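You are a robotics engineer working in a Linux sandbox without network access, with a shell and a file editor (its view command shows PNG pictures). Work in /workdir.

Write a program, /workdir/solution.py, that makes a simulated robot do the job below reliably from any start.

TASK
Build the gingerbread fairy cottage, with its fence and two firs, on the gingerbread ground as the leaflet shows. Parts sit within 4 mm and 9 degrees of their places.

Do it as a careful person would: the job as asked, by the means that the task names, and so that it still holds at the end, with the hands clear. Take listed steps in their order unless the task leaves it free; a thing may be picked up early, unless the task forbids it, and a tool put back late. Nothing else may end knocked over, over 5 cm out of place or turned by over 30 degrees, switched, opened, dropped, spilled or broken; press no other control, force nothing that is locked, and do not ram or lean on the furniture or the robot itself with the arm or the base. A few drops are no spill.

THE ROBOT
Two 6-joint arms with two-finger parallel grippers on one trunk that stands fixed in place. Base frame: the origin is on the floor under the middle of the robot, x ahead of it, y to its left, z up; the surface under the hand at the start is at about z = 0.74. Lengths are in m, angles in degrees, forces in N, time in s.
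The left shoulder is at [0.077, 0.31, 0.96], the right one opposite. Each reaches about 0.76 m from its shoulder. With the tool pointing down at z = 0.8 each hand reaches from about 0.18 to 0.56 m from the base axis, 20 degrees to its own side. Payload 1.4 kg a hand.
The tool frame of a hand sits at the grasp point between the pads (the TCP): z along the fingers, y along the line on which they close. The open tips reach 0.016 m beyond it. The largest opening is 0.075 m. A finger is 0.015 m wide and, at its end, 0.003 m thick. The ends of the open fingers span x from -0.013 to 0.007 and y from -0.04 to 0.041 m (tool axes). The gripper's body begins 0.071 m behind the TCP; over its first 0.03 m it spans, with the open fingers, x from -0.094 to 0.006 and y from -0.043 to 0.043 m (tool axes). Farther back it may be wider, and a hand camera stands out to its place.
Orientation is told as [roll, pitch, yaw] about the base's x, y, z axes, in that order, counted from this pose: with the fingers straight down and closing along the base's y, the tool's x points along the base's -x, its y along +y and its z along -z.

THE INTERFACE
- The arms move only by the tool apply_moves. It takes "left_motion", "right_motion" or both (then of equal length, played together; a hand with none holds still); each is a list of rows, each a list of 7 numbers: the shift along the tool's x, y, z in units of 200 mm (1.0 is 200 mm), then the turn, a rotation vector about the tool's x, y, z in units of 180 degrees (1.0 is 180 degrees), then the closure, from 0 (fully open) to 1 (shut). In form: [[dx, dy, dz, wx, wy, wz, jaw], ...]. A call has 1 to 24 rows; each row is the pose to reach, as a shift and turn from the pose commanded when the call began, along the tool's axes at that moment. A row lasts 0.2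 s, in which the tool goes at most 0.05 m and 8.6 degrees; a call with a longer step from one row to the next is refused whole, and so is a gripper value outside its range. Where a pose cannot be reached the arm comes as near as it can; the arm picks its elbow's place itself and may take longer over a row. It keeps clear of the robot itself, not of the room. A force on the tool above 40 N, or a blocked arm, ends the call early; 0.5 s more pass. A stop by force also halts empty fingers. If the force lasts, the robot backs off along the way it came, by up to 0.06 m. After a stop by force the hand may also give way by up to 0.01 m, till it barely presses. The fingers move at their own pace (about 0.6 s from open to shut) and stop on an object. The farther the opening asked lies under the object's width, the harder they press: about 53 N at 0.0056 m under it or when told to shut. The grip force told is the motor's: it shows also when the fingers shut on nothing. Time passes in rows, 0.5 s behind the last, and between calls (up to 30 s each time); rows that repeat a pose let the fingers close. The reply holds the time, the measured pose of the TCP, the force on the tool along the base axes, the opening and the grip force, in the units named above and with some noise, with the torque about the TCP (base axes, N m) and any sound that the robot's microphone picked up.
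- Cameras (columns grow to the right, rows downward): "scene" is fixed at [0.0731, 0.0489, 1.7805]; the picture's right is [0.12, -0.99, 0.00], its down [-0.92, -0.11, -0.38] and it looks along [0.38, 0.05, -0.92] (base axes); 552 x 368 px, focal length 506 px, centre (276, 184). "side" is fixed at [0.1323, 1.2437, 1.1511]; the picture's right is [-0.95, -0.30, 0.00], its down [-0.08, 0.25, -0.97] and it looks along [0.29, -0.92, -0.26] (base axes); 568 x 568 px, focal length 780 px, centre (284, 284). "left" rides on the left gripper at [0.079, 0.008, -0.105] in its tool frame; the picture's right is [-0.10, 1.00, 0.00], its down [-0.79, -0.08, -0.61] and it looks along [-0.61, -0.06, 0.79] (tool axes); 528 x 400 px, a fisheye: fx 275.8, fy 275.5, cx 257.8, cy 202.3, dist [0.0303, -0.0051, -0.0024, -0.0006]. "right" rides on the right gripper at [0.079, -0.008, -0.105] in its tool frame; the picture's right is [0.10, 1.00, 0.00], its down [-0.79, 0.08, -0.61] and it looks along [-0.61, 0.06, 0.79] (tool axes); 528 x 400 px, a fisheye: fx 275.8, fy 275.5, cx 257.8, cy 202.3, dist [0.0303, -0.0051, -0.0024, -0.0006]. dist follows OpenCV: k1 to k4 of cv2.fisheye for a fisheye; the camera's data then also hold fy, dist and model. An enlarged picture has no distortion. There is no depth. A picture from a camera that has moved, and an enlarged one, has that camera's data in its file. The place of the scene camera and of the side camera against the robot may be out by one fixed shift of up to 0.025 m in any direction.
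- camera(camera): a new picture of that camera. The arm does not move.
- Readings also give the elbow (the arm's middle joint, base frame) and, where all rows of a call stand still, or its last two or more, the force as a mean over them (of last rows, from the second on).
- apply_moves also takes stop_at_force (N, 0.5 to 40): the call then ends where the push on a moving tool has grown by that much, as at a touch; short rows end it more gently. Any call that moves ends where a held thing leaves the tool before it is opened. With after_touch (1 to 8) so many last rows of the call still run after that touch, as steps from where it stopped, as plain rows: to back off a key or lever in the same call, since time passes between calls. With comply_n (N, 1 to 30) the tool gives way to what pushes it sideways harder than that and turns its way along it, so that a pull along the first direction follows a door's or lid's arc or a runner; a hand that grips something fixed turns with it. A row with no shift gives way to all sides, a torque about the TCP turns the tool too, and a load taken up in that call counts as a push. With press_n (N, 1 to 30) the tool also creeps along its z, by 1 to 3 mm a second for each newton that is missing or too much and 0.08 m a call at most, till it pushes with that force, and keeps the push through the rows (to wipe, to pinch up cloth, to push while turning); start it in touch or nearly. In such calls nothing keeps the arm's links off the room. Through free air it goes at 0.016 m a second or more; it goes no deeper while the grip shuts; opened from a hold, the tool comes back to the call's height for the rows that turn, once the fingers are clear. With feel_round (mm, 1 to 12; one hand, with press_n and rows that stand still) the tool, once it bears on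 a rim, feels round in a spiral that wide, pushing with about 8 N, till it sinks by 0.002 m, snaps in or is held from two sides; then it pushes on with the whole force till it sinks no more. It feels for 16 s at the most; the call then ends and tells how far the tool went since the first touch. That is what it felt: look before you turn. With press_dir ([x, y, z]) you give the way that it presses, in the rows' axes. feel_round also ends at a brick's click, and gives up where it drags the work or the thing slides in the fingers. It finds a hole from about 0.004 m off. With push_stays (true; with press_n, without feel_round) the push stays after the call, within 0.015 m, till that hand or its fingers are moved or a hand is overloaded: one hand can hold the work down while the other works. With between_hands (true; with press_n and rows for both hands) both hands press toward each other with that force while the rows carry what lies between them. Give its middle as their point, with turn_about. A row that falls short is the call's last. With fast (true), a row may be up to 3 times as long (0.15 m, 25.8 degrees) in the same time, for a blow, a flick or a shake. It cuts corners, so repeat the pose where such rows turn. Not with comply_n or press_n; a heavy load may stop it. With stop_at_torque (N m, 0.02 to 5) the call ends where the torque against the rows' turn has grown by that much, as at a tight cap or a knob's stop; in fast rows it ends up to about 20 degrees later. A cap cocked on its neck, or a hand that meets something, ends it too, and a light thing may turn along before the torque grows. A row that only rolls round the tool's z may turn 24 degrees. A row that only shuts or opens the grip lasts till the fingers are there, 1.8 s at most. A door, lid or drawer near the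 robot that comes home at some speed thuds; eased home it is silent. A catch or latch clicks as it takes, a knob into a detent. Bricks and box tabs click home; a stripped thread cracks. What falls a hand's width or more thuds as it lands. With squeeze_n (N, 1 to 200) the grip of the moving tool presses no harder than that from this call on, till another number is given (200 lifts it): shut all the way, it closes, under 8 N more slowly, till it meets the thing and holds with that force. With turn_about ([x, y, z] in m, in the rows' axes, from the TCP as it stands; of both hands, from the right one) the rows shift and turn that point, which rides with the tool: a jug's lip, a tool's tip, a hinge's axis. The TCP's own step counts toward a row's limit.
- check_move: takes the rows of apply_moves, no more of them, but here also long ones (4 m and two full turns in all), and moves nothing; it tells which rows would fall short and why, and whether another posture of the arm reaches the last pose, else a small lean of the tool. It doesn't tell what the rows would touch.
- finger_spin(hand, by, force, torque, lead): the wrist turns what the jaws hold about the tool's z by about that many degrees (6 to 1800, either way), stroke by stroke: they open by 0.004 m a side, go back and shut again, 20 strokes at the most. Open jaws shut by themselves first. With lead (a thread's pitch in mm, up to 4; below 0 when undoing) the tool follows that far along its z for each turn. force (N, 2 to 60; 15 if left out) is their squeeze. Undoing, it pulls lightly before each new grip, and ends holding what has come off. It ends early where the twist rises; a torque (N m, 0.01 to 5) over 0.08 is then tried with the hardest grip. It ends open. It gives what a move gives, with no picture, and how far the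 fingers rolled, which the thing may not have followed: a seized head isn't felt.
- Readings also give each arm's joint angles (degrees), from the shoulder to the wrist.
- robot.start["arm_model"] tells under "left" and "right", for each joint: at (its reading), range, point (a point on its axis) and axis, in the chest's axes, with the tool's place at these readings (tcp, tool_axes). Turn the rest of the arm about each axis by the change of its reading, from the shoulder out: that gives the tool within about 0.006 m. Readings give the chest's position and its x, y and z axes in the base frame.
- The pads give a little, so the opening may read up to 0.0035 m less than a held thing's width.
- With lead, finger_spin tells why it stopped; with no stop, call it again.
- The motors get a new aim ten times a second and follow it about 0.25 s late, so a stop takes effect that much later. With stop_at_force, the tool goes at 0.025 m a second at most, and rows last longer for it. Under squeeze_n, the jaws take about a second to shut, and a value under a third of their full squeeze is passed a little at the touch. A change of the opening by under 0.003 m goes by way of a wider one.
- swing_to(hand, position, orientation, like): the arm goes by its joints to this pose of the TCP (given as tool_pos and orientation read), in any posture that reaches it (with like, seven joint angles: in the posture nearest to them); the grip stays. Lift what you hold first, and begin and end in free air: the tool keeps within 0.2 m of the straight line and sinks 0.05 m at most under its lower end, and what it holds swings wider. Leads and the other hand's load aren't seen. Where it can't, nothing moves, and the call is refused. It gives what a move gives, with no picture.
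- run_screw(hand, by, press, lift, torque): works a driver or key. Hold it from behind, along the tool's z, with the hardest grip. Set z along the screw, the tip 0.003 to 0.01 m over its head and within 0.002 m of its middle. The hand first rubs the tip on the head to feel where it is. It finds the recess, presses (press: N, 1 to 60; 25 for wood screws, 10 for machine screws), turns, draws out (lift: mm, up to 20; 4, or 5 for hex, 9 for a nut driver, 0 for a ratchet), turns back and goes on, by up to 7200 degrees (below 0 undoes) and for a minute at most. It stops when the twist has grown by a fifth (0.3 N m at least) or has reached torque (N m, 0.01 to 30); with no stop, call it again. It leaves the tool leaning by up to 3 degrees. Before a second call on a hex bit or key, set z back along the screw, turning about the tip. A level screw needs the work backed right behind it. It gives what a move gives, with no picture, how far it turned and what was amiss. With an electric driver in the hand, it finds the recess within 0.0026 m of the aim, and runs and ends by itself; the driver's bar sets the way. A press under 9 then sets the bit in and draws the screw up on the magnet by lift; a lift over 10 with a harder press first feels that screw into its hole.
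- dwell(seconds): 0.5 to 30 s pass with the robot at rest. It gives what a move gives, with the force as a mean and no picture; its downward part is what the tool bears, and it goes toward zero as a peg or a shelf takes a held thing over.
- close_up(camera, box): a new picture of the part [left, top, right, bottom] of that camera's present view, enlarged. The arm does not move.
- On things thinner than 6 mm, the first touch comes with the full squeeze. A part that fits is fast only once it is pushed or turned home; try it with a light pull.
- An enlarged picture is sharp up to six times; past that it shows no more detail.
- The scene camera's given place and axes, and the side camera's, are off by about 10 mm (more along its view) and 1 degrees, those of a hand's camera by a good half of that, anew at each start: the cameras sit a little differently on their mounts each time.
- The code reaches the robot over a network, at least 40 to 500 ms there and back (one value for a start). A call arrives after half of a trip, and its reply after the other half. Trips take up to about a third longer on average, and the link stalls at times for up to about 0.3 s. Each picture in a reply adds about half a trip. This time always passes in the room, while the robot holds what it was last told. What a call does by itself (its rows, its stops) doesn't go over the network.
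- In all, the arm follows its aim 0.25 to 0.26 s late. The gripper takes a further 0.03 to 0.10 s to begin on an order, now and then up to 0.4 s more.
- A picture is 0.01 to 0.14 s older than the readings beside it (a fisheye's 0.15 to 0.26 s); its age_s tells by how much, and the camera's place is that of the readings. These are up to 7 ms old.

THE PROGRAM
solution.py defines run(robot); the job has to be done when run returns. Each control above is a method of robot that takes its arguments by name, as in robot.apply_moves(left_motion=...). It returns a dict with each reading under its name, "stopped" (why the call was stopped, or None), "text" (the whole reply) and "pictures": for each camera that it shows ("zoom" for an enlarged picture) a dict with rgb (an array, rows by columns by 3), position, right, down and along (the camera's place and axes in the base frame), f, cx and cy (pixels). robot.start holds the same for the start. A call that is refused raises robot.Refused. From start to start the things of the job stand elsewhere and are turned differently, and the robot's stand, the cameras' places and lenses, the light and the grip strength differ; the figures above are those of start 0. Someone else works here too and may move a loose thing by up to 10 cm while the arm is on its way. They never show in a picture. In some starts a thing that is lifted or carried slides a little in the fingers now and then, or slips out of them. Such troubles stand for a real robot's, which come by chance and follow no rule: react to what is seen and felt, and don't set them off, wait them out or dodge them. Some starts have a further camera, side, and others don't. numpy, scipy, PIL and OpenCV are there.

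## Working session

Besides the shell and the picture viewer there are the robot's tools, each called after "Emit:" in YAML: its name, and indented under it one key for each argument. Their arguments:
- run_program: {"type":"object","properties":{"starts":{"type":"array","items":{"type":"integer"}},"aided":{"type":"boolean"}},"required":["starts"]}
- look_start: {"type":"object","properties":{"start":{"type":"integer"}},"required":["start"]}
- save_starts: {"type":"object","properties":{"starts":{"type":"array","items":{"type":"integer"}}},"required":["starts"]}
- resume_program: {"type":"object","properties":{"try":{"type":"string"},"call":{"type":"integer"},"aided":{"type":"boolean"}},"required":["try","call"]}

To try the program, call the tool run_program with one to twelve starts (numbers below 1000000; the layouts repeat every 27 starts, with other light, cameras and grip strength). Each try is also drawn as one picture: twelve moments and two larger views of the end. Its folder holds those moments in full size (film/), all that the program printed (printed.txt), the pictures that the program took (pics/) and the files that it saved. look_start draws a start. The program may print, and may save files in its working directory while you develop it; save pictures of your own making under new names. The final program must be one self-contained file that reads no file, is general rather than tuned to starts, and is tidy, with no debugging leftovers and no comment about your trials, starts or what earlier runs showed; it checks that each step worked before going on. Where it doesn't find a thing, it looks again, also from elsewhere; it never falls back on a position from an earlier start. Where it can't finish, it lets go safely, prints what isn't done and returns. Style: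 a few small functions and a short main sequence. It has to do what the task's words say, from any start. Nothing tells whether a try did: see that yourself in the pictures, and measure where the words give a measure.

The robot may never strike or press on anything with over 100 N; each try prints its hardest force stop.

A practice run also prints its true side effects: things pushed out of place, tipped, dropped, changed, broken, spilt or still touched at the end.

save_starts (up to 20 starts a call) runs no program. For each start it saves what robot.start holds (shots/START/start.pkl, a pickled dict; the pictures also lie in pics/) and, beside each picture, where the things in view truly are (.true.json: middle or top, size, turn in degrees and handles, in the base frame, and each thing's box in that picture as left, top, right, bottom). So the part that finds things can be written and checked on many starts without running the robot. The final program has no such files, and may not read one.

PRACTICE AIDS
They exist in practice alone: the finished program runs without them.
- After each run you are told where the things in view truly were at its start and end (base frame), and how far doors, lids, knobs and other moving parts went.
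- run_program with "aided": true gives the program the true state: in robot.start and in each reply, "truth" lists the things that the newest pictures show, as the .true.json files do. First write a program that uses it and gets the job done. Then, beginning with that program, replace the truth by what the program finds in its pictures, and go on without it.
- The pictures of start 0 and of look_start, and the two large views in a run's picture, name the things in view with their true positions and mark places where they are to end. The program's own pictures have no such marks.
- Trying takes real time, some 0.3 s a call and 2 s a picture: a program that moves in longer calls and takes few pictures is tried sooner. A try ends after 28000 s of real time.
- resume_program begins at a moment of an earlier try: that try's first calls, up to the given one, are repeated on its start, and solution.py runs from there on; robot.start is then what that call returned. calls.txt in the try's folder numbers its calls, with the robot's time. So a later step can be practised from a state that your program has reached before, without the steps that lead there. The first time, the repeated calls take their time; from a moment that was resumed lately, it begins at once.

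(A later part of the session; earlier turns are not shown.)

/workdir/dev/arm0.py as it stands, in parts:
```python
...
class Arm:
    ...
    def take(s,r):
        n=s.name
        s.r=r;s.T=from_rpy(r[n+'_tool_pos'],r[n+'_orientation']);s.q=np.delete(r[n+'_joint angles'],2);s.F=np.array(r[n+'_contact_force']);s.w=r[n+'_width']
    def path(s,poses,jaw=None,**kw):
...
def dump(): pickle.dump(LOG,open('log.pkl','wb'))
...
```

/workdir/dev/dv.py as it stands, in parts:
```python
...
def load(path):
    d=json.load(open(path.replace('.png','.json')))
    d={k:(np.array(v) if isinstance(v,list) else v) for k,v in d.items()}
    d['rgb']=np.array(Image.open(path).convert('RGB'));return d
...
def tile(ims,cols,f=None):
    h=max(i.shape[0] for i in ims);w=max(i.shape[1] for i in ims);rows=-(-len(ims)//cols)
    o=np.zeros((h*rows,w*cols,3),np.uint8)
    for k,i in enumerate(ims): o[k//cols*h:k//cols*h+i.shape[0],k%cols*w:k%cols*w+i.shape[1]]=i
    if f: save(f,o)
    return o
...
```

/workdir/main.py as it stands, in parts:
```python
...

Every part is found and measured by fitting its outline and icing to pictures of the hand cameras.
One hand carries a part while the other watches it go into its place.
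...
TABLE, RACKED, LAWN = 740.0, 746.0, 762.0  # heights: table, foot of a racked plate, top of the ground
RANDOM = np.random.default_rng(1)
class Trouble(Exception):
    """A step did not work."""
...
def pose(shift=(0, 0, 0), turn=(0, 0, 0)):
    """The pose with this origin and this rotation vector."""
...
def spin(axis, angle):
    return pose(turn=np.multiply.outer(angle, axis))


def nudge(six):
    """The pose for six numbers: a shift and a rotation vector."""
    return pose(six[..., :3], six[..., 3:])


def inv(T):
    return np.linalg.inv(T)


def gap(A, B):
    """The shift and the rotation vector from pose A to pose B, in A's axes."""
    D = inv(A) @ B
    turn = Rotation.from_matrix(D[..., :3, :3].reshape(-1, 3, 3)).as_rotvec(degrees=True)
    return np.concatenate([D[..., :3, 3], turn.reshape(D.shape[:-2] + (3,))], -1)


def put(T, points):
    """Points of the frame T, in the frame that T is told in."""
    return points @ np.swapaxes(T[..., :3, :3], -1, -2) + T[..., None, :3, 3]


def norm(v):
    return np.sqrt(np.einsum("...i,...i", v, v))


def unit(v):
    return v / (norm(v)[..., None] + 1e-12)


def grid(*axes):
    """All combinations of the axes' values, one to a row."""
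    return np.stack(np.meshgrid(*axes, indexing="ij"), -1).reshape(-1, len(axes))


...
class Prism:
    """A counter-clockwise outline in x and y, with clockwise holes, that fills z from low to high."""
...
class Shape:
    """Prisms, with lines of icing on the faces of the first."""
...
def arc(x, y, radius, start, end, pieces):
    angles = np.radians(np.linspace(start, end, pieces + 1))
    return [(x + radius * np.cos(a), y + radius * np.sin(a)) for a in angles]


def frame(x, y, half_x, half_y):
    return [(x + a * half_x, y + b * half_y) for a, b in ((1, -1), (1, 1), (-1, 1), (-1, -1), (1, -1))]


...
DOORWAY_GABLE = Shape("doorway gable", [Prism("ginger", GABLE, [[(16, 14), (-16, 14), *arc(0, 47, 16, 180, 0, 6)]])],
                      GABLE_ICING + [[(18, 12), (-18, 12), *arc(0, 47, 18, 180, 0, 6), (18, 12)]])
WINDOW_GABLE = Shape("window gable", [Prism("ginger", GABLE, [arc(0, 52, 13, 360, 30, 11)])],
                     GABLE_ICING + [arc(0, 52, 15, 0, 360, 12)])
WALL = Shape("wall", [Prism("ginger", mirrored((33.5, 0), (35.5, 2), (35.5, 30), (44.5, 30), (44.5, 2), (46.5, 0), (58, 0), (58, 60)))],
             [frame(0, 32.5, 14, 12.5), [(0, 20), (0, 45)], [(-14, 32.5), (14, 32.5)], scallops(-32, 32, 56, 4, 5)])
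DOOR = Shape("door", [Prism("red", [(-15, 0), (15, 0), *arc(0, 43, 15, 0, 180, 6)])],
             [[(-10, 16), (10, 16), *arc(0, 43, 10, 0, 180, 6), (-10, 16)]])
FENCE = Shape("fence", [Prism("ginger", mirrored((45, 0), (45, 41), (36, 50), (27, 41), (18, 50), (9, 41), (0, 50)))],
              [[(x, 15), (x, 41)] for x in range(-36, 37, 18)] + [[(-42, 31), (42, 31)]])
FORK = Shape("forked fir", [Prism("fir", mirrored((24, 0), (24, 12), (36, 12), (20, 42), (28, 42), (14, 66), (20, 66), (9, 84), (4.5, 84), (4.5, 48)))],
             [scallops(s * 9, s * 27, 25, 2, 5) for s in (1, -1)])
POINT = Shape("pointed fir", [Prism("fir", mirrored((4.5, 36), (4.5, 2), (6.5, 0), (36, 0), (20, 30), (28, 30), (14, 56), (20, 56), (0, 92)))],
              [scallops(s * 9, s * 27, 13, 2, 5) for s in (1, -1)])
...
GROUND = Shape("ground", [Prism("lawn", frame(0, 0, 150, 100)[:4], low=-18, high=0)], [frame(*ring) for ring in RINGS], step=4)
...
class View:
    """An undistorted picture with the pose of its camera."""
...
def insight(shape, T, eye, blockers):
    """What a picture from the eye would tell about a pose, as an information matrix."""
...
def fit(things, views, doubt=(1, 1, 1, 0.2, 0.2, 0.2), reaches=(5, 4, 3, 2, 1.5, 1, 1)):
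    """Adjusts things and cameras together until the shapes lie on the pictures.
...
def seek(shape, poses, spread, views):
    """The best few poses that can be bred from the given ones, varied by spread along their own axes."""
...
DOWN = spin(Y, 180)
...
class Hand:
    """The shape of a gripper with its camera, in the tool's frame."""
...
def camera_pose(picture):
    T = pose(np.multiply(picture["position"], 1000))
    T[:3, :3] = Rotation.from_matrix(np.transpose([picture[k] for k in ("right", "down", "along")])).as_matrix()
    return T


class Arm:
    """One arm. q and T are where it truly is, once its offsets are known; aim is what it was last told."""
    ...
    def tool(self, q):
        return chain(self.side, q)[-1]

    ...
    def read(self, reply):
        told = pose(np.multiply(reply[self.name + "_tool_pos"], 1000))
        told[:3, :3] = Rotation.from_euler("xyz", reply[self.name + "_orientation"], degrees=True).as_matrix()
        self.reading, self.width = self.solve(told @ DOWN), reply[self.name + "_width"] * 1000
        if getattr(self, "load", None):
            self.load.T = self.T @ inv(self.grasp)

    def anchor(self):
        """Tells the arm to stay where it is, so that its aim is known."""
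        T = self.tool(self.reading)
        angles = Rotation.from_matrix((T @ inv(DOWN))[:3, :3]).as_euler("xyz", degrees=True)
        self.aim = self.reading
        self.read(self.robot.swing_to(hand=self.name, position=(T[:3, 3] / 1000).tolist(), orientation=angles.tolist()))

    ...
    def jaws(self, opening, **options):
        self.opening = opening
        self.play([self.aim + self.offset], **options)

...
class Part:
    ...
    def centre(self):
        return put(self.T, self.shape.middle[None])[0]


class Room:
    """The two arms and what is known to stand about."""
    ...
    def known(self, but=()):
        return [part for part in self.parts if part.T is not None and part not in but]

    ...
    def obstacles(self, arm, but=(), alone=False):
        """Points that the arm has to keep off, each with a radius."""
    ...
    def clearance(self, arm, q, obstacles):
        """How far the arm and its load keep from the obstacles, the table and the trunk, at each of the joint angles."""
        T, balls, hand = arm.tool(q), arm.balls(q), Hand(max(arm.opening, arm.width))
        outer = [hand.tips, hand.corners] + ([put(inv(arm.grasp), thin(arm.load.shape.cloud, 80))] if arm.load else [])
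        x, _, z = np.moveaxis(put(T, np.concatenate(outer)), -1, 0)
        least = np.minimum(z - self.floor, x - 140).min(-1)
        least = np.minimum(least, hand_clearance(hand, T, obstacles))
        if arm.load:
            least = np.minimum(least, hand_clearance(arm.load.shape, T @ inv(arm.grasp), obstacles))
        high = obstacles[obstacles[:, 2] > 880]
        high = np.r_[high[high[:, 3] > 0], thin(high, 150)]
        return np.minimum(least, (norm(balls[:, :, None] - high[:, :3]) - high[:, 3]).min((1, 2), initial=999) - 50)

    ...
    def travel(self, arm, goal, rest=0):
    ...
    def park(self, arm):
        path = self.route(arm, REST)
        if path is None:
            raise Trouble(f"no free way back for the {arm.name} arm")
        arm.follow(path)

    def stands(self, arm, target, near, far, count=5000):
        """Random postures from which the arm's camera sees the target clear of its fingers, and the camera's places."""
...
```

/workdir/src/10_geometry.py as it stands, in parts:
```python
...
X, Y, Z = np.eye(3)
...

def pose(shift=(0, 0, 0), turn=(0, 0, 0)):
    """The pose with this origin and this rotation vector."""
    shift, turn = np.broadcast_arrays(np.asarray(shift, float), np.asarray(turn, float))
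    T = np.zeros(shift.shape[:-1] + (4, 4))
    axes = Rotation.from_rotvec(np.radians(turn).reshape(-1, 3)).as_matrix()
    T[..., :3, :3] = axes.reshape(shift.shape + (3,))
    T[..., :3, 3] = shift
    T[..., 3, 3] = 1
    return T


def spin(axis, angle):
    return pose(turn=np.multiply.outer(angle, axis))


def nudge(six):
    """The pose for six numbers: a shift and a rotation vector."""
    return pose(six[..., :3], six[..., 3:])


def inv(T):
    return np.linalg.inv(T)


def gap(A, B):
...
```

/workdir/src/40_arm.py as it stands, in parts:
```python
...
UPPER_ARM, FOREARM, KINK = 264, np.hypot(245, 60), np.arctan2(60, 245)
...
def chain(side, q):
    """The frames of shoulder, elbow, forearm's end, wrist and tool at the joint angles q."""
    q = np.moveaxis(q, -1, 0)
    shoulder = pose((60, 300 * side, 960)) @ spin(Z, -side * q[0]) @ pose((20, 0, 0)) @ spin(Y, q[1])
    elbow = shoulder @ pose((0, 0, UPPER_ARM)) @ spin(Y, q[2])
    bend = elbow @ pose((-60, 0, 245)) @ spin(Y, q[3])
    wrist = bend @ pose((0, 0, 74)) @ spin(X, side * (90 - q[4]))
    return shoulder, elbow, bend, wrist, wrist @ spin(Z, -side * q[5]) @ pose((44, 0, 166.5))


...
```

```bash
cd /workdir/src; python3 - <<'E'
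s=open('50_room.py').read()
s=s.replace('''        x, _, z = np.moveaxis(put(T, np.concatenate(outer)), -1, 0)
        least = np.minimum(z - self.floor, x - 140).min(-1)
''','''        x, y, z = np.moveaxis(put(T, np.concatenate(outer)), -1, 0)
        least = np.minimum(z - self.floor, np.maximum(x - 140, np.abs(y) - 420)).min(-1)
''')
open('50_room.py','w').write(s)
s=open('25_parts.py').read()
s=s.rstrip()+'''
ROOF = Shape("roof", [Prism("cocoa", frame(0, 0, 46, 60)[:4]), Prism("red", arc(0, 0, 8.5, 0, 345, 23), low=3.5, high=21.5)], [[(-40, -40), (40, 40)]])
ROLL = Shape("roll", [Prism("wafer", arc(0, 0, 6.5, 0, 345, 23), low=-60, high=60)])


'''
open('25_parts.py','w').write(s)
E
cat > 60_look.py <<'E'
# ---------------------------------------------------------------- looking

def snap(room, arm, target, radius, but=()):
    picture = arm.photo(target, radius)
    return View(picture, arm.T @ arm.mount, arm.cast, room.blockers(but))


def rows_between(q, others):
    """Roughly how many rows the way between postures takes."""
    return np.abs((others - q) / (5, 5, 6, 8, 8, 8)).max(-1)


def free_stands(room, arm, target, near, far, count=120):
    """Postures that see the target and are clear of everything, the nearest first, with the camera's places."""
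    q, eyes = room.stands(arm, target, near, far)
    order = np.argsort(rows_between(arm.q, q) + RANDOM.exponential(12, len(q)))[:count]
    order = order[room.clearance(arm, q[order], room.obstacles(arm)) > 25] if len(q) else order
    if not len(order):
        raise Trouble(f"the {arm.name} camera finds no place to look from")
    return q[order], eyes[order]


def overlook(room, arm, target, radius):
    """A picture of a patch of the table, steeply from above."""
    q, eyes = free_stands(room, arm, target, 1.5 * radius, 2.3 * radius, 300)
    slant = np.degrees(np.arccos(unit(eyes - target)[:, 2]))
    merit = norm(eyes - target) / radius * 20 - np.abs(slant - 35) - rows_between(arm.q, q) / 2
    room.travel(arm, q[merit.argmax()], rest=1)
    return snap(room, arm, target, radius)


def vantage(room, arm, parts, target, radius, eyes_before=()):
    """Moves the camera to where it tells most about the parts, beyond what earlier pictures tell."""
    q, eyes = free_stands(room, arm, target, max(170, 2.2 * radius), max(330, 3.5 * radius))
    other = room.other(arm)
    blockers = [(part.shape, part.T) for part in room.known()] + [(Hand(other.width), other.T)]
    before = [0.3 * np.eye(6) + sum(insight(part.shape, part.T, eye, blockers) for eye in eyes_before) for part in parts]
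    merit = [sum(np.linalg.slogdet(old + insight(part.shape, part.T, eye, blockers))[1] for part, old in zip(parts, before))
             for eye in eyes[:30]]
    room.travel(arm, q[np.argmax(merit - 0.06 * rows_between(arm.q, q[:30]))], rest=1)


def scatter(shape, lying, target, radius, count):
    """Random poses round the target; lying is a pose of the shape at the right height."""
    x, y, heading = RANDOM.uniform((-radius, -radius, 0), (radius, radius, 360), (count, 3)).T
    return pose(np.c_[x + target[0], y + target[1], 0 * x]) @ spin(Z, heading) @ lying


def calibrate(room, sightings):
    """Finds the joints' offsets, the cameras' mounts and the ground's pose that explain the sightings of the ground."""
    first = room.ground.T
    expected = np.array([1.2, 1.2, 1.2, 3, 3, 3, 5, 5, 8, 0.8, 0.8, 0.8])

    def adopt(numbers):
        room.ground.T = first @ nudge(numbers[24:])
        for arm, own in zip(room.arms, (numbers[:12], numbers[12:24])):
            arm.offset, arm.mount = own[:6], arm.told_mount @ nudge(own[6:])

    def errors(numbers):
        adopt(numbers)
        T = room.ground.T
        rows = [numbers[:12] / expected, numbers[12:24] / expected, [(T[2, 3] - LAWN) / 1.5], T[:2, 2] / 0.003]
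        for arm in room.arms:
            if sightings[arm]:
                readings, seen = map(np.array, zip(*sightings[arm]))
                rows.append(gap(T, arm.tool(readings + arm.offset) @ arm.mount @ seen).ravel() / np.tile([0.7] * 3 + [0.15] * 3, len(seen)))
        return np.concatenate(rows)

    adopt(least_squares(errors, np.zeros(30), loss="soft_l1", f_scale=2).x)


def sight_ground(room, arm, view, poses, spread):
    """The ground's pose in the camera's frame, or None."""
    for T in seek(GROUND, poses, spread, [view])[:3]:
        (T,), (agreement,) = fit([(GROUND, T, (30, 30, 30, 6, 6, 6))], [view], doubt=[1e-3] * 6, reaches=(8, 6, 4, 3, 2, 1.5, 1, 1))
        if agreement > 0.4:
            return inv(view.T) @ T
    return None


def learn_arms(room):
    """Finds the ground, and from how it looks in several postures learns where the hands and cameras truly are."""
    sightings = {arm: [] for arm in room.arms}
    for arm in room.arms:
        for _ in range(12):
            if len(sightings[arm]) == 6:
                break
            rough = 1 if not sightings[arm] else 0.4
            if room.ground.T is None:
                target = np.array([460, 50, LAWN])
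                view = overlook(room, arm, target, 260)
                poses = scatter(GROUND, pose((0, 0, LAWN)), target, 220, 60000)
            else:
                target = room.ground.T[:3, 3]
                q, _ = free_stands(room, arm, target, 280, 420, 300)
                novelty = np.min([norm((q - old) * (1, 1, 1, 1, 1, 0.6)) for old, _ in sightings[arm] or [(arm.q, 0)]], 0)
                room.travel(arm, q[np.argmax(novelty * bool(sightings[arm]) - rows_between(arm.q, q))], rest=1)
                view = snap(room, arm, target, 160 + 50 * rough)
                poses = room.ground.T @ nudge(RANDOM.normal(size=(8000, 6)) * (30, 30, 10, 2, 2, 3) * rough)
            seen = sight_ground(room, arm, view, poses, np.array([6, 6, 10, 2, 2, 3]))
            if seen is not None:
                sightings[arm].append((arm.reading, seen))
                room.ground.T = view.T @ seen if room.ground.T is None else room.ground.T
                calibrate(room, sightings)
        else:
            raise Trouble("the ground is not to be found")
        room.park(arm)
    return sightings


E
cd ..; cat > dev/rec.py <<'E'

# ======== development only
import pickle, time, os, traceback
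LOG = []
class Spy:
    def __init__(s, robot):
        s.robot = robot; s.start = robot.start; s.Refused = robot.Refused; s.truth = {}; s.n = 0; s.t = 0; s.wait = 0; s.last = robot.start
        s.f = open('calls.pkl', 'wb'); s.note(robot.start, 'start', {})
    def note(s, r, name, kw):
        d = {k: v for k, v in r.items() if k != 'pictures'}
        d['pictures'] = {k: {**p, 'rgb': cv2.imencode('.png', np.uint8(p['rgb']))[1]} for k, p in r.get('pictures', {}).items()}
        pickle.dump((name, kw, d), s.f); s.f.flush(); s.t = r.get('t', s.t)
        if 'truth' in r: s.truth = r['truth']
        if 'left_width' in r: s.last = r
    def __getattr__(s, name):
        def call(**kw):
            r = getattr(s.robot, name)(**kw); s.n += 1; s.note(r, name, kw); return r
        return call
def truth_pose(t):
    n = t['name']; c = np.array(t['centre']) * 1e3; yaw = t.get('yaw', 0)
    if 'ground' in n: return GROUND, pose((c[0], c[1], LAWN)) @ spin(Z, yaw)
    if 'roof' in n and 'board' not in n: return ROOF, pose(c - (0, 0, 9)) @ spin(Z, yaw)
    if 'roll' in n: return ROLL, pose(c) @ spin(Z, yaw) @ spin(X, 90)
    for key, shape in (('doorway', DOORWAY_GABLE), ('window', WINDOW_GABLE), ('wall', WALL), ('cottage door', DOOR), ('fence', FENCE), ('forked', FORK), ('pointed', POINT)):
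        if key in n: return shape, pose(c) @ spin(Z, yaw) @ spin(X, 90 - t['tilt']) @ pose(-shape.middle)
    return None, None
E
cat > dev/exp1.py <<'E'
import json
def run(robot):
    robot = Spy(robot); room = Room(robot); t0 = time.process_time()
    start = int(os.getcwd().split('start')[-1])
    photo = Arm.photo
    tag = ['cal']
    def logged(arm, target, radius):
        p = photo(arm, target, radius); LOG.append(dict(tag=tag[0], arm=arm.name, call=robot.n, reading=arm.reading, width=arm.width)); return p
    Arm.photo = logged
    try:
        for arm in room.arms:
            arm.anchor(); arm.jaws(75); room.park(arm)
        s = learn_arms(room)
        print('cal', robot.t, [a.offset.round(1) for a in room.arms], room.ground.T[:3, 3].round(1), time.process_time() - t0)
        cal = {a.name: (a.offset, a.mount, a.told_mount, s[a]) for a in room.arms}
        pickle.dump((cal, room.ground.T), open('cal.pkl', 'wb'))
        for arm in room.arms:
            tag[0] = 'tile'
            for x, y in ((560, 400), (330, 500), (330, 250)) if arm.side > 0 else ((540, -230), (330, -130), (560, -30)):
                overlook(room, arm, np.array([x, y, 770.]), 200)
            room.park(arm)
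        things = {}
        for cam in ('scene', 'side'):
            for t in json.load(open(f'/workdir/shots/{start}/pics/000_{cam}.true.json'))['things']:
                things[tuple(t['centre'])] = t
        for t in things.values():
            shape, T = truth_pose(t)
            if shape and shape is not GROUND: room.parts.append(Part(shape, T))
        room.floor = 790
        g = put(room.ground.T, grid((-160, 160), (-110, 110), (0,)))[:, 0].max()
        room.leaflet = np.array([(g + 10 + h * .45, room.ground.T[1, 3] + y, TABLE + h) for y in range(-150, 201, 20) for h in range(0, 280, 20)])
        done = set()
        for part in room.parts[::1 if start % 2 else -1]:
            if part.shape in done and part.shape is not ROOF: continue
            done.add(part.shape)
            arm = room.arms[0 if part.centre[1] > 100 else 1]; eyes = []
            tag[0] = room.parts.index(part)
            for k in range(3):
                try: vantage(room, arm, [part], part.centre, part.shape.radius + 10, eyes)
                except Trouble as e: print(e); continue
                eyes.append(snap(room, arm, part.centre, part.shape.radius + 12).T[:3, 3])
    except Exception:
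        traceback.print_exc(file=__import__('sys').stdout)
    pickle.dump((LOG, [(p.shape.name, p.T) for p in room.parts]), open('log.pkl', 'wb'))
    print('end', robot.t, time.process_time() - t0)
E
cat > build.sh <<'E'
#!/bin/bash
# build.sh [dev appendix...] : main.py = src/*.py ; solution.py = main.py (+ appendix)
cd /workdir; cat src/*.py > main.py
if [ "$1" = none ]; then exit; fi
cat main.py $@ > solution.py
E
./build.sh dev/rec.py dev/exp1.py
cat > dev/fake.py <<'E'
"kinematic stand-in for the robot: checks rows, gives blank pictures"
from dv import *
class Refused(Exception): pass
class Fake:
    Refused=Refused
    def __init__(s,n):
        s.start=pickle.load(open(f'/workdir/shots/{n}/start.pkl','rb'));s.t=0;s.T={};s.w={'left':.075,'right':.075};s.mount={};s.calls=0
        for h in s.w:
            T=pose(np.array(s.start[h+'_tool_pos'])*1e3);T[:3,:3]=Rotation.from_euler('xyz',s.start[h+'_orientation'],degrees=True).as_matrix();s.T[h]=T@DOWN
            s.mount[h]=inv(s.T[h])@camera_pose(s.start['pictures'][h])
    def reply(s):
        r={'t':s.t,'stopped':None};s.calls+=1
        for h in s.w:
            r[h+'_tool_pos']=s.T[h][:3,3]/1e3;r[h+'_orientation']=Rotation.from_matrix((s.T[h]@inv(DOWN))[:3,:3]).as_euler('xyz',degrees=True);r[h+'_width']=s.w[h];r[h+'_contact_force']=[0,0,0]
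        return r
    def swing_to(s,hand,position,orientation): return s.reply()
    def apply_moves(s,**kw):
        for h in s.w:
            if h+'_motion' in kw:
                rows=np.array(kw[h+'_motion']);assert 1<=len(rows)<=24
                T=s.T[h]@nudge(np.r_[np.zeros((1,6)),rows[:,:6]]*(200,200,200,180,180,180));g=gap(T[:-1],T[1:])
                assert norm(g[:,:3]).max()<50 and norm(g[:,3:]).max()<8.6,g
                s.T[h]=T[-1];s.w[h]=.075*(1-rows[-1,6]);s.t+=.2*len(rows)+.8
        return s.reply()
    def close_up(s,camera,box):
        C=s.T[camera]@s.mount[camera];s.t+=2.5
        return {'pictures':{'zoom':dict(rgb=np.zeros((528,528,3),np.uint8),f=600,cx=264,cy=264,position=C[:3,3]/1e3,right=C[:3,0],down=C[:3,1],along=C[:3,2])}}
E
cd dev; mkdir -p /tmp/x_start4; cat > t2.py <<'E'
from fake import *
import os
os.chdir('/tmp/x_start4')
import solution as S
S.sight_ground=lambda room,arm,view,poses,spread: inv(view.T)@pose((522,49,762))@spin(Z,-90)
import cProfile
cProfile.run('S.run(Fake(4))','/tmp/prof')
import pstats;pstats.Stats('/tmp/prof').sort_stats('cumtime').print_stats(18)
E
python3 t2.py | cut -c1-150
```

```text
Traceback (most recent call last):
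  File "/workdir/solution.py", line 835, in run
    s = learn_arms(room)
  File "/workdir/solution.py", line 777, in learn_arms
    view = overlook(room, arm, target, 260)
  File "/workdir/solution.py", line 715, in overlook
    return snap(room, arm, target, radius)
  File "/workdir/solution.py", line 691, in snap
    return View(picture, arm.T @ arm.mount, arm.cast, room.blockers(but))
  File "/workdir/solution.py", line 233, in __init__
    self.layers = cv2.merge([red - green - cast[0], green - blue - cast[1], green / 2, np.log(rgb[..., 2] + 30)])
                  ~~~~~~~~~^^^^^^^^^^^^^^^^^^^^^^^^^^^^^^^^^^^^^^^^^^^^^^^^^^^^^^^^^^^^^^^^^^^^^^^^^^^^^^^^^^^^^^
cv2.error: OpenCV(4.12.0) /io/opencv/modules/core/src/merge.dispatch.cpp:130: error: (-215:Assertion failed) mv[i].size == mv[0].size && mv[i].depth()

end 10.0 0.12306473000000007
Mon Dec 21 19:40:21 2026    /tmp/prof

         27266 function calls (27239 primitive calls) in 0.185 seconds

   Ordered by: cumulative time
   List reduced from 368 to 18 due to restriction <18>

   ncalls  tottime  percall  cumtime  percall filename:lineno(function)
        1    0.000    0.000    0.185    0.185 {built-in method builtins.exec}
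        1    0.000    0.000    0.185    0.185 <string>:1(<module>)
        1    0.000    0.000    0.181    0.181 /workdir/solution.py:824(run)
        1    0.000    0.000    0.069    0.069 /workdir/solution.py:767(learn_arms)
        1    0.000    0.000    0.069    0.069 /workdir/solution.py:709(overlook)
        9    0.000    0.000    0.058    0.006 /workdir/solution.py:805(note)
        5    0.056    0.011    0.056    0.011 {imencode}
        1    0.000    0.000    0.054    0.054 /workdir/solution.py:802(__init__)
        3    0.000    0.000    0.052    0.017 /workdir/solution.py:616(route)
       16    0.010    0.001    0.049    0.003 /workdir/solution.py:603(clearance)
        2    0.000    0.000    0.042    0.021 /workdir/solution.py:656(park)
       61    0.005    0.000    0.038    0.001 /workdir/solution.py:419(chain)
      762    0.020    0.000    0.034    0.000 /workdir/solution.py:24(pose)
        1    0.000    0.000    0.031    0.031 /workdir/solution.py:699(free_stands)
        3    0.000    0.000    0.029    0.010 /workdir/solution.py:624(clear)
        3    0.000    0.000    0.029    0.010 {built-in method builtins.all}
       15    0.000    0.000    0.029    0.002 /workdir/solution.py:627(<genexpr>)
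       41    0.000    0.000    0.026    0.001 /workdir/solution.py:488(tool)
```

```bash
cd /workdir; python3 - <<'E'
s=open('src/30_vision.py').read()
s=s.replace('''cv2.merge([red - green - cast[0], green - blue - cast[1], green / 2, np.log(rgb[..., 2] + 30)])
''','''cv2.merge([red - green, green - blue, green / 2, np.log(rgb[..., 2] + 30)])
        self.layers[..., :2] -= cast
''')
open('src/30_vision.py','w').write(s)
E
./build.sh dev/rec.py dev/exp1.py; wc -l src/*; cd dev; python3 t2.py | cut -c1-150
```

```text
   77 src/10_geometry.py
  118 src/20_shapes.py
   22 src/25_parts.py
  194 src/30_vision.py
  155 src/40_arm.py
  121 src/50_room.py
  110 src/60_look.py
  797 total
cal 92.79999999999998 [array([0., 0., 0., 0., 0., 0.]), array([0., 0., 0., 0., 0., 0.])] [522.  49. 762.] 2.8997093819999997
Traceback (most recent call last):
  File "/workdir/solution.py", line 844, in run
    room.park(arm)
    ~~~~~~~~~^^^^^
  File "/workdir/solution.py", line 660, in park
    raise Trouble(f"no free way back for the {arm.name} arm")
solution.Trouble: no free way back for the left arm
end 107.19999999999999 4.400872281
Mon Dec 21 19:40:35 2026    /tmp/prof

         1127092 function calls (1126990 primitive calls) in 4.468 seconds

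   Ordered by: cumulative time
   List reduced from 505 to 18 due to restriction <18>

   ncalls  tottime  percall  cumtime  percall filename:lineno(function)
        1    0.000    0.000    4.468    4.468 {built-in method builtins.exec}
        1    0.000    0.000    4.468    4.468 <string>:1(<module>)
        1    0.000    0.000    4.465    4.465 /workdir/solution.py:825(run)
        1    0.022    0.022    2.817    2.817 /workdir/solution.py:768(learn_arms)
       20    0.005    0.000    2.719    0.136 /workdir/solution.py:617(route)
     1015    0.362    0.000    2.708    0.003 /workdir/solution.py:604(clearance)
      343    0.010    0.000    2.414    0.007 /workdir/solution.py:625(clear)
      901    0.002    0.000    2.393    0.003 {built-in method builtins.all}
     1315    0.011    0.000    2.391    0.002 /workdir/solution.py:628(<genexpr>)
     2785    0.231    0.000    1.891    0.001 /workdir/solution.py:420(chain)
       15    0.000    0.000    1.697    0.113 /workdir/solution.py:647(travel)
    34790    0.889    0.000    1.623    0.000 /workdir/solution.py:24(pose)
     1735    0.004    0.000    1.227    0.001 /workdir/solution.py:489(tool)
        5    0.000    0.000    1.130    0.226 /workdir/solution.py:657(park)
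    16842    0.038    0.000    1.100    0.000 /workdir/solution.py:35(spin)
        4    0.000    0.000    0.904    0.226 /workdir/solution.py:710(overlook)
     1050    0.015    0.000    0.750    0.001 /workdir/solution.py:508(balls)
       12    0.000    0.000    0.657    0.055 /workdir/solution.py:736(calibrate)
```

```bash
cd /workdir; python3 - <<'E'
s=open('src/10_geometry.py').read()
s=s.replace('''def spin(axis, angle):
    return pose(turn=np.multiply.outer(angle, axis))
''','''def spin(axis, angle):
    """The pose turned about X, Y or Z."""
    angle = np.radians(angle)
    i, j = (axis.argmax() + 1) % 3, (axis.argmax() + 2) % 3
    T = np.zeros(np.shape(angle) + (4, 4)) + np.eye(4)
    T[..., i, i] = T[..., j, j] = np.cos(angle)
    T[..., j, i], T[..., i, j] = np.sin(angle), -np.sin(angle)
    return T


def shift(x=0.0, y=0.0, z=0.0):
    return np.array([[1.0, 0, 0, x], [0, 1, 0, y], [0, 0, 1, z], [0, 0, 0, 1]])
''').replace("def pose(shift=(0, 0, 0), turn","def pose(origin=(0, 0, 0), turn").replace("shift, turn = np.broadcast_arrays(np.asarray(shift, float)","origin, turn = np.broadcast_arrays(np.asarray(origin, float)").replace("shift.shape","origin.shape").replace("3, 3] = 1\n    return T\n\n\ndef spin","3, 3] = 1\n    return T\n\n\ndef spin").replace("T[..., :3, 3] = shift","T[..., :3, 3] = origin")
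open('src/10_geometry.py','w').write(s)
s=open('src/40_arm.py').read()
s=s.replace("pose((60, 300 * side, 960))","shift(60, 300 * side, 960)").replace("pose((20, 0, 0))","shift(20)").replace("pose((0, 0, UPPER_ARM))","shift(z=UPPER_ARM)").replace("pose((-60, 0, 245))","shift(-60, 0, 245)").replace("pose((0, 0, 74))","shift(z=74)").replace("pose((44, 0, 166.5))","shift(44, 0, 166.5)")
open('src/40_arm.py','w').write(s)
s=open('src/50_room.py').read()
s=s.replace('''        least = np.minimum(z - self.floor, np.maximum(x - 140, np.abs(y) - 420)).min(-1)
''','''        trunk = np.minimum(np.maximum(x - 150, z - 920), np.hypot(x - 70, np.abs(y) - 300) - 60)
        least = np.minimum(z - self.floor, np.minimum(trunk, x - 70)).min(-1)
''')
open('src/50_room.py','w').write(s)
E
./build.sh dev/rec.py dev/exp1.py; cd dev; cat > t2.py <<'E'
from fake import *
import os
import solution as S
R=S.Room.route
def route(self,arm,goal,margin=18):
    t=time.time();p=R(self,arm,goal,margin)
    if p is None or time.time()-t>.15:
        a=arm.aim+arm.offset
        print('route',p is not None,round(time.time()-t,2),a.round(),goal.round(),self.clearance(arm,np.linspace(a,goal,9),self.obstacles(arm)).round())
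    return p
S.Room.route=route
for n in (4,0,9):
    os.makedirs(f'/tmp/x_start{n}',exist_ok=True);os.chdir(f'/tmp/x_start{n}')
    g=S.truth_pose(json.load(open(f'/workdir/shots/{n}/pics/000_scene.true.json'))['things'][0])[1]
    S.sight_ground=lambda room,arm,view,poses,spread: inv(view.T)@g
    S.run(Fake(n))
E
python3 t2.py | cut -c1-170
```

```text
route True 0.26 [ 61. -17. 148.  -4. 132. -70.] [ -2.  -3. 125.  15.  55. -75.] [36. 28. 20. 14. 11. 10. 13. 19. 28.]
route True 0.21 [11. 31. 70. 68. 68.  2.] [  74.   18.  112.   35.  145. -107.] [33. 18.  9. -3. -6. -0. 14. 28. 27.]
route True 0.23 [  48.   49.   47.   82.  115. -109.] [ 47.  10. 113.   9. 111.  95.] [37. 36. 24. 14.  8. 14. 17. 18. 33.]
cal 95.60000000000001 [array([0., 0., 0., 0., 0., 0.]), array([0., 0., 0., 0., 0., 0.])] [522.  49. 762.] 1.9072587029999999
route True 0.39 [ 48.  19. 119.  14. 109. -15.] [  1.  51.  60.  42.  88. -38.] [29. 33. 37. 40. 40. 28. 21.  9. 26.]
route True 0.44 [  1.  51.  60.  42.  88. -38.] [ 12.  66.  35.  62. 104. -94.] [26. 24. 21. 19. 19. 20. 23. 24. 26.]
end 284.50000000000006 10.214553710999999
route True 0.17 [-35. -10.  85.  80.  90. -30.] [ 34. -21. 100.  66.  84.  80.] [35. 26. 21. 17. 31. 40. 40. 40. 39.]
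route True 0.22 [ -6.  32.  69.  81.  51. -25.] [ 64.   7. 123.  19. 139. -80.] [40. 22. 11.  4. -5. -4.  5. 20. 36.]
route True 0.21 [12. 22. 86. 56. 64. 12.] [  78.   33.   80.   44.  128. -100.] [29. 17. 14.  7.  3.  7. 17. 32. 31.]
route True 0.2 [ 60.   0. 111.  35. 121.   5.] [ 22.  -8. 150. -27.  59.  95.] [40. 38. 30. 18. 11. 12. 19. 30. 40.]
cal 88.60000000000002 [array([0., 0., 0., 0., 0., 0.]), array([0., 0., 0., 0., 0., 0.])] [470.  77. 762.] 1.8497879089999998
route True 0.4 [  5.  36.  79.  57. 100.  35.] [-14.  54.  58.  72.  71.  -7.] [30. 25. 21. 19. 17. 17. 19. 24. 28.]
route True 0.38 [-14.  54.  58.  72.  71.  -7.] [ 8. 34. 82. 47. 91. 14.] [28. 22. 18. 16. 18. 20. 20. 22. 26.]
route True 0.47 [ 8. 34. 82. 47. 91. 14.] [ 26.  54.  65.  77. 107. -20.] [26. 23. 16. 16. 14. 17. 21. 28. 28.]
route True 0.39 [-22.  28.  91.  30.  72.  86.] [  6.  53.  51.  55. 127. 104.] [40. 24. 12.  6. 11. 13. 13. 20. 30.]
route True 0.43 [  6.  53.  51.  55. 127. 104.] [-24.  45.  69.  50.  59.  48.] [30. 17. 11. 10. -0. -1.  9. 19. 27.]
end 276.1 10.760121386
route True 0.2 [ 23. -26. 147.   8.  68. 109.] [ 72.   5. 106.  59. 112. -23.] [40. 40. 27. 16. 13. 16. 21. 23. 35.]
cal 95.2 [array([0., 0., 0., 0., 0., 0.]), array([0., 0., 0., 0., 0., 0.])] [359. -22. 762.] 1.263444627000002
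route True 0.39 [ 22.  36.  95.  26. 132. -83.] [ 11.  16. 111.  31. 102. -85.] [29. 22. 15. 12. 13. 14. 16. 24. 31.]
route True 0.36 [-27.  13. 124.  48.  92. -28.] [  4. -26. 151.  39.  68. -74.] [29. 27. 23. 21. 15. 12. 22. 34. 34.]
end 276.90000000000003 8.406119885999999
```

```bash
cd /workdir; python3 - <<'E'
s=open('src/60_look.py').read()
s=s.replace('''                room.ground.T = view.T @ seen if room.ground.T is None else room.ground.T
                calibrate(room, sightings)
''','''                room.ground.T = view.T @ seen if room.ground.T is None else room.ground.T
                calibrate(room, sightings)
                room.leaflet = behind(room.ground.T)
''')
s=s.replace('''def learn_arms''','''def behind(ground):
    """Points on the nearest place where the leaflet can stand, leaning back behind the ground."""
    far = put(ground, grid((-160, 160), (-110, 110), (0,)))[:, 0].max()
    y, up = grid(np.arange(-150, 201, 20), np.arange(0, 270, 20)).T
    return np.c_[far + 10 + 0.45 * up, ground[1, 3] + y, TABLE + up]


def learn_arms''')
open('src/60_look.py','w').write(s)
E
./build.sh dev/rec.py dev/exp1.py; (nohup bash -c 'for i in $(seq 60); do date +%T; ps aux --sort=-rss | head -4 | cut -c1-150; free -m | sed -n 2p; sleep 15; done' > /tmp/ps.log 2>&1 &)
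```

```text
(no output)
```

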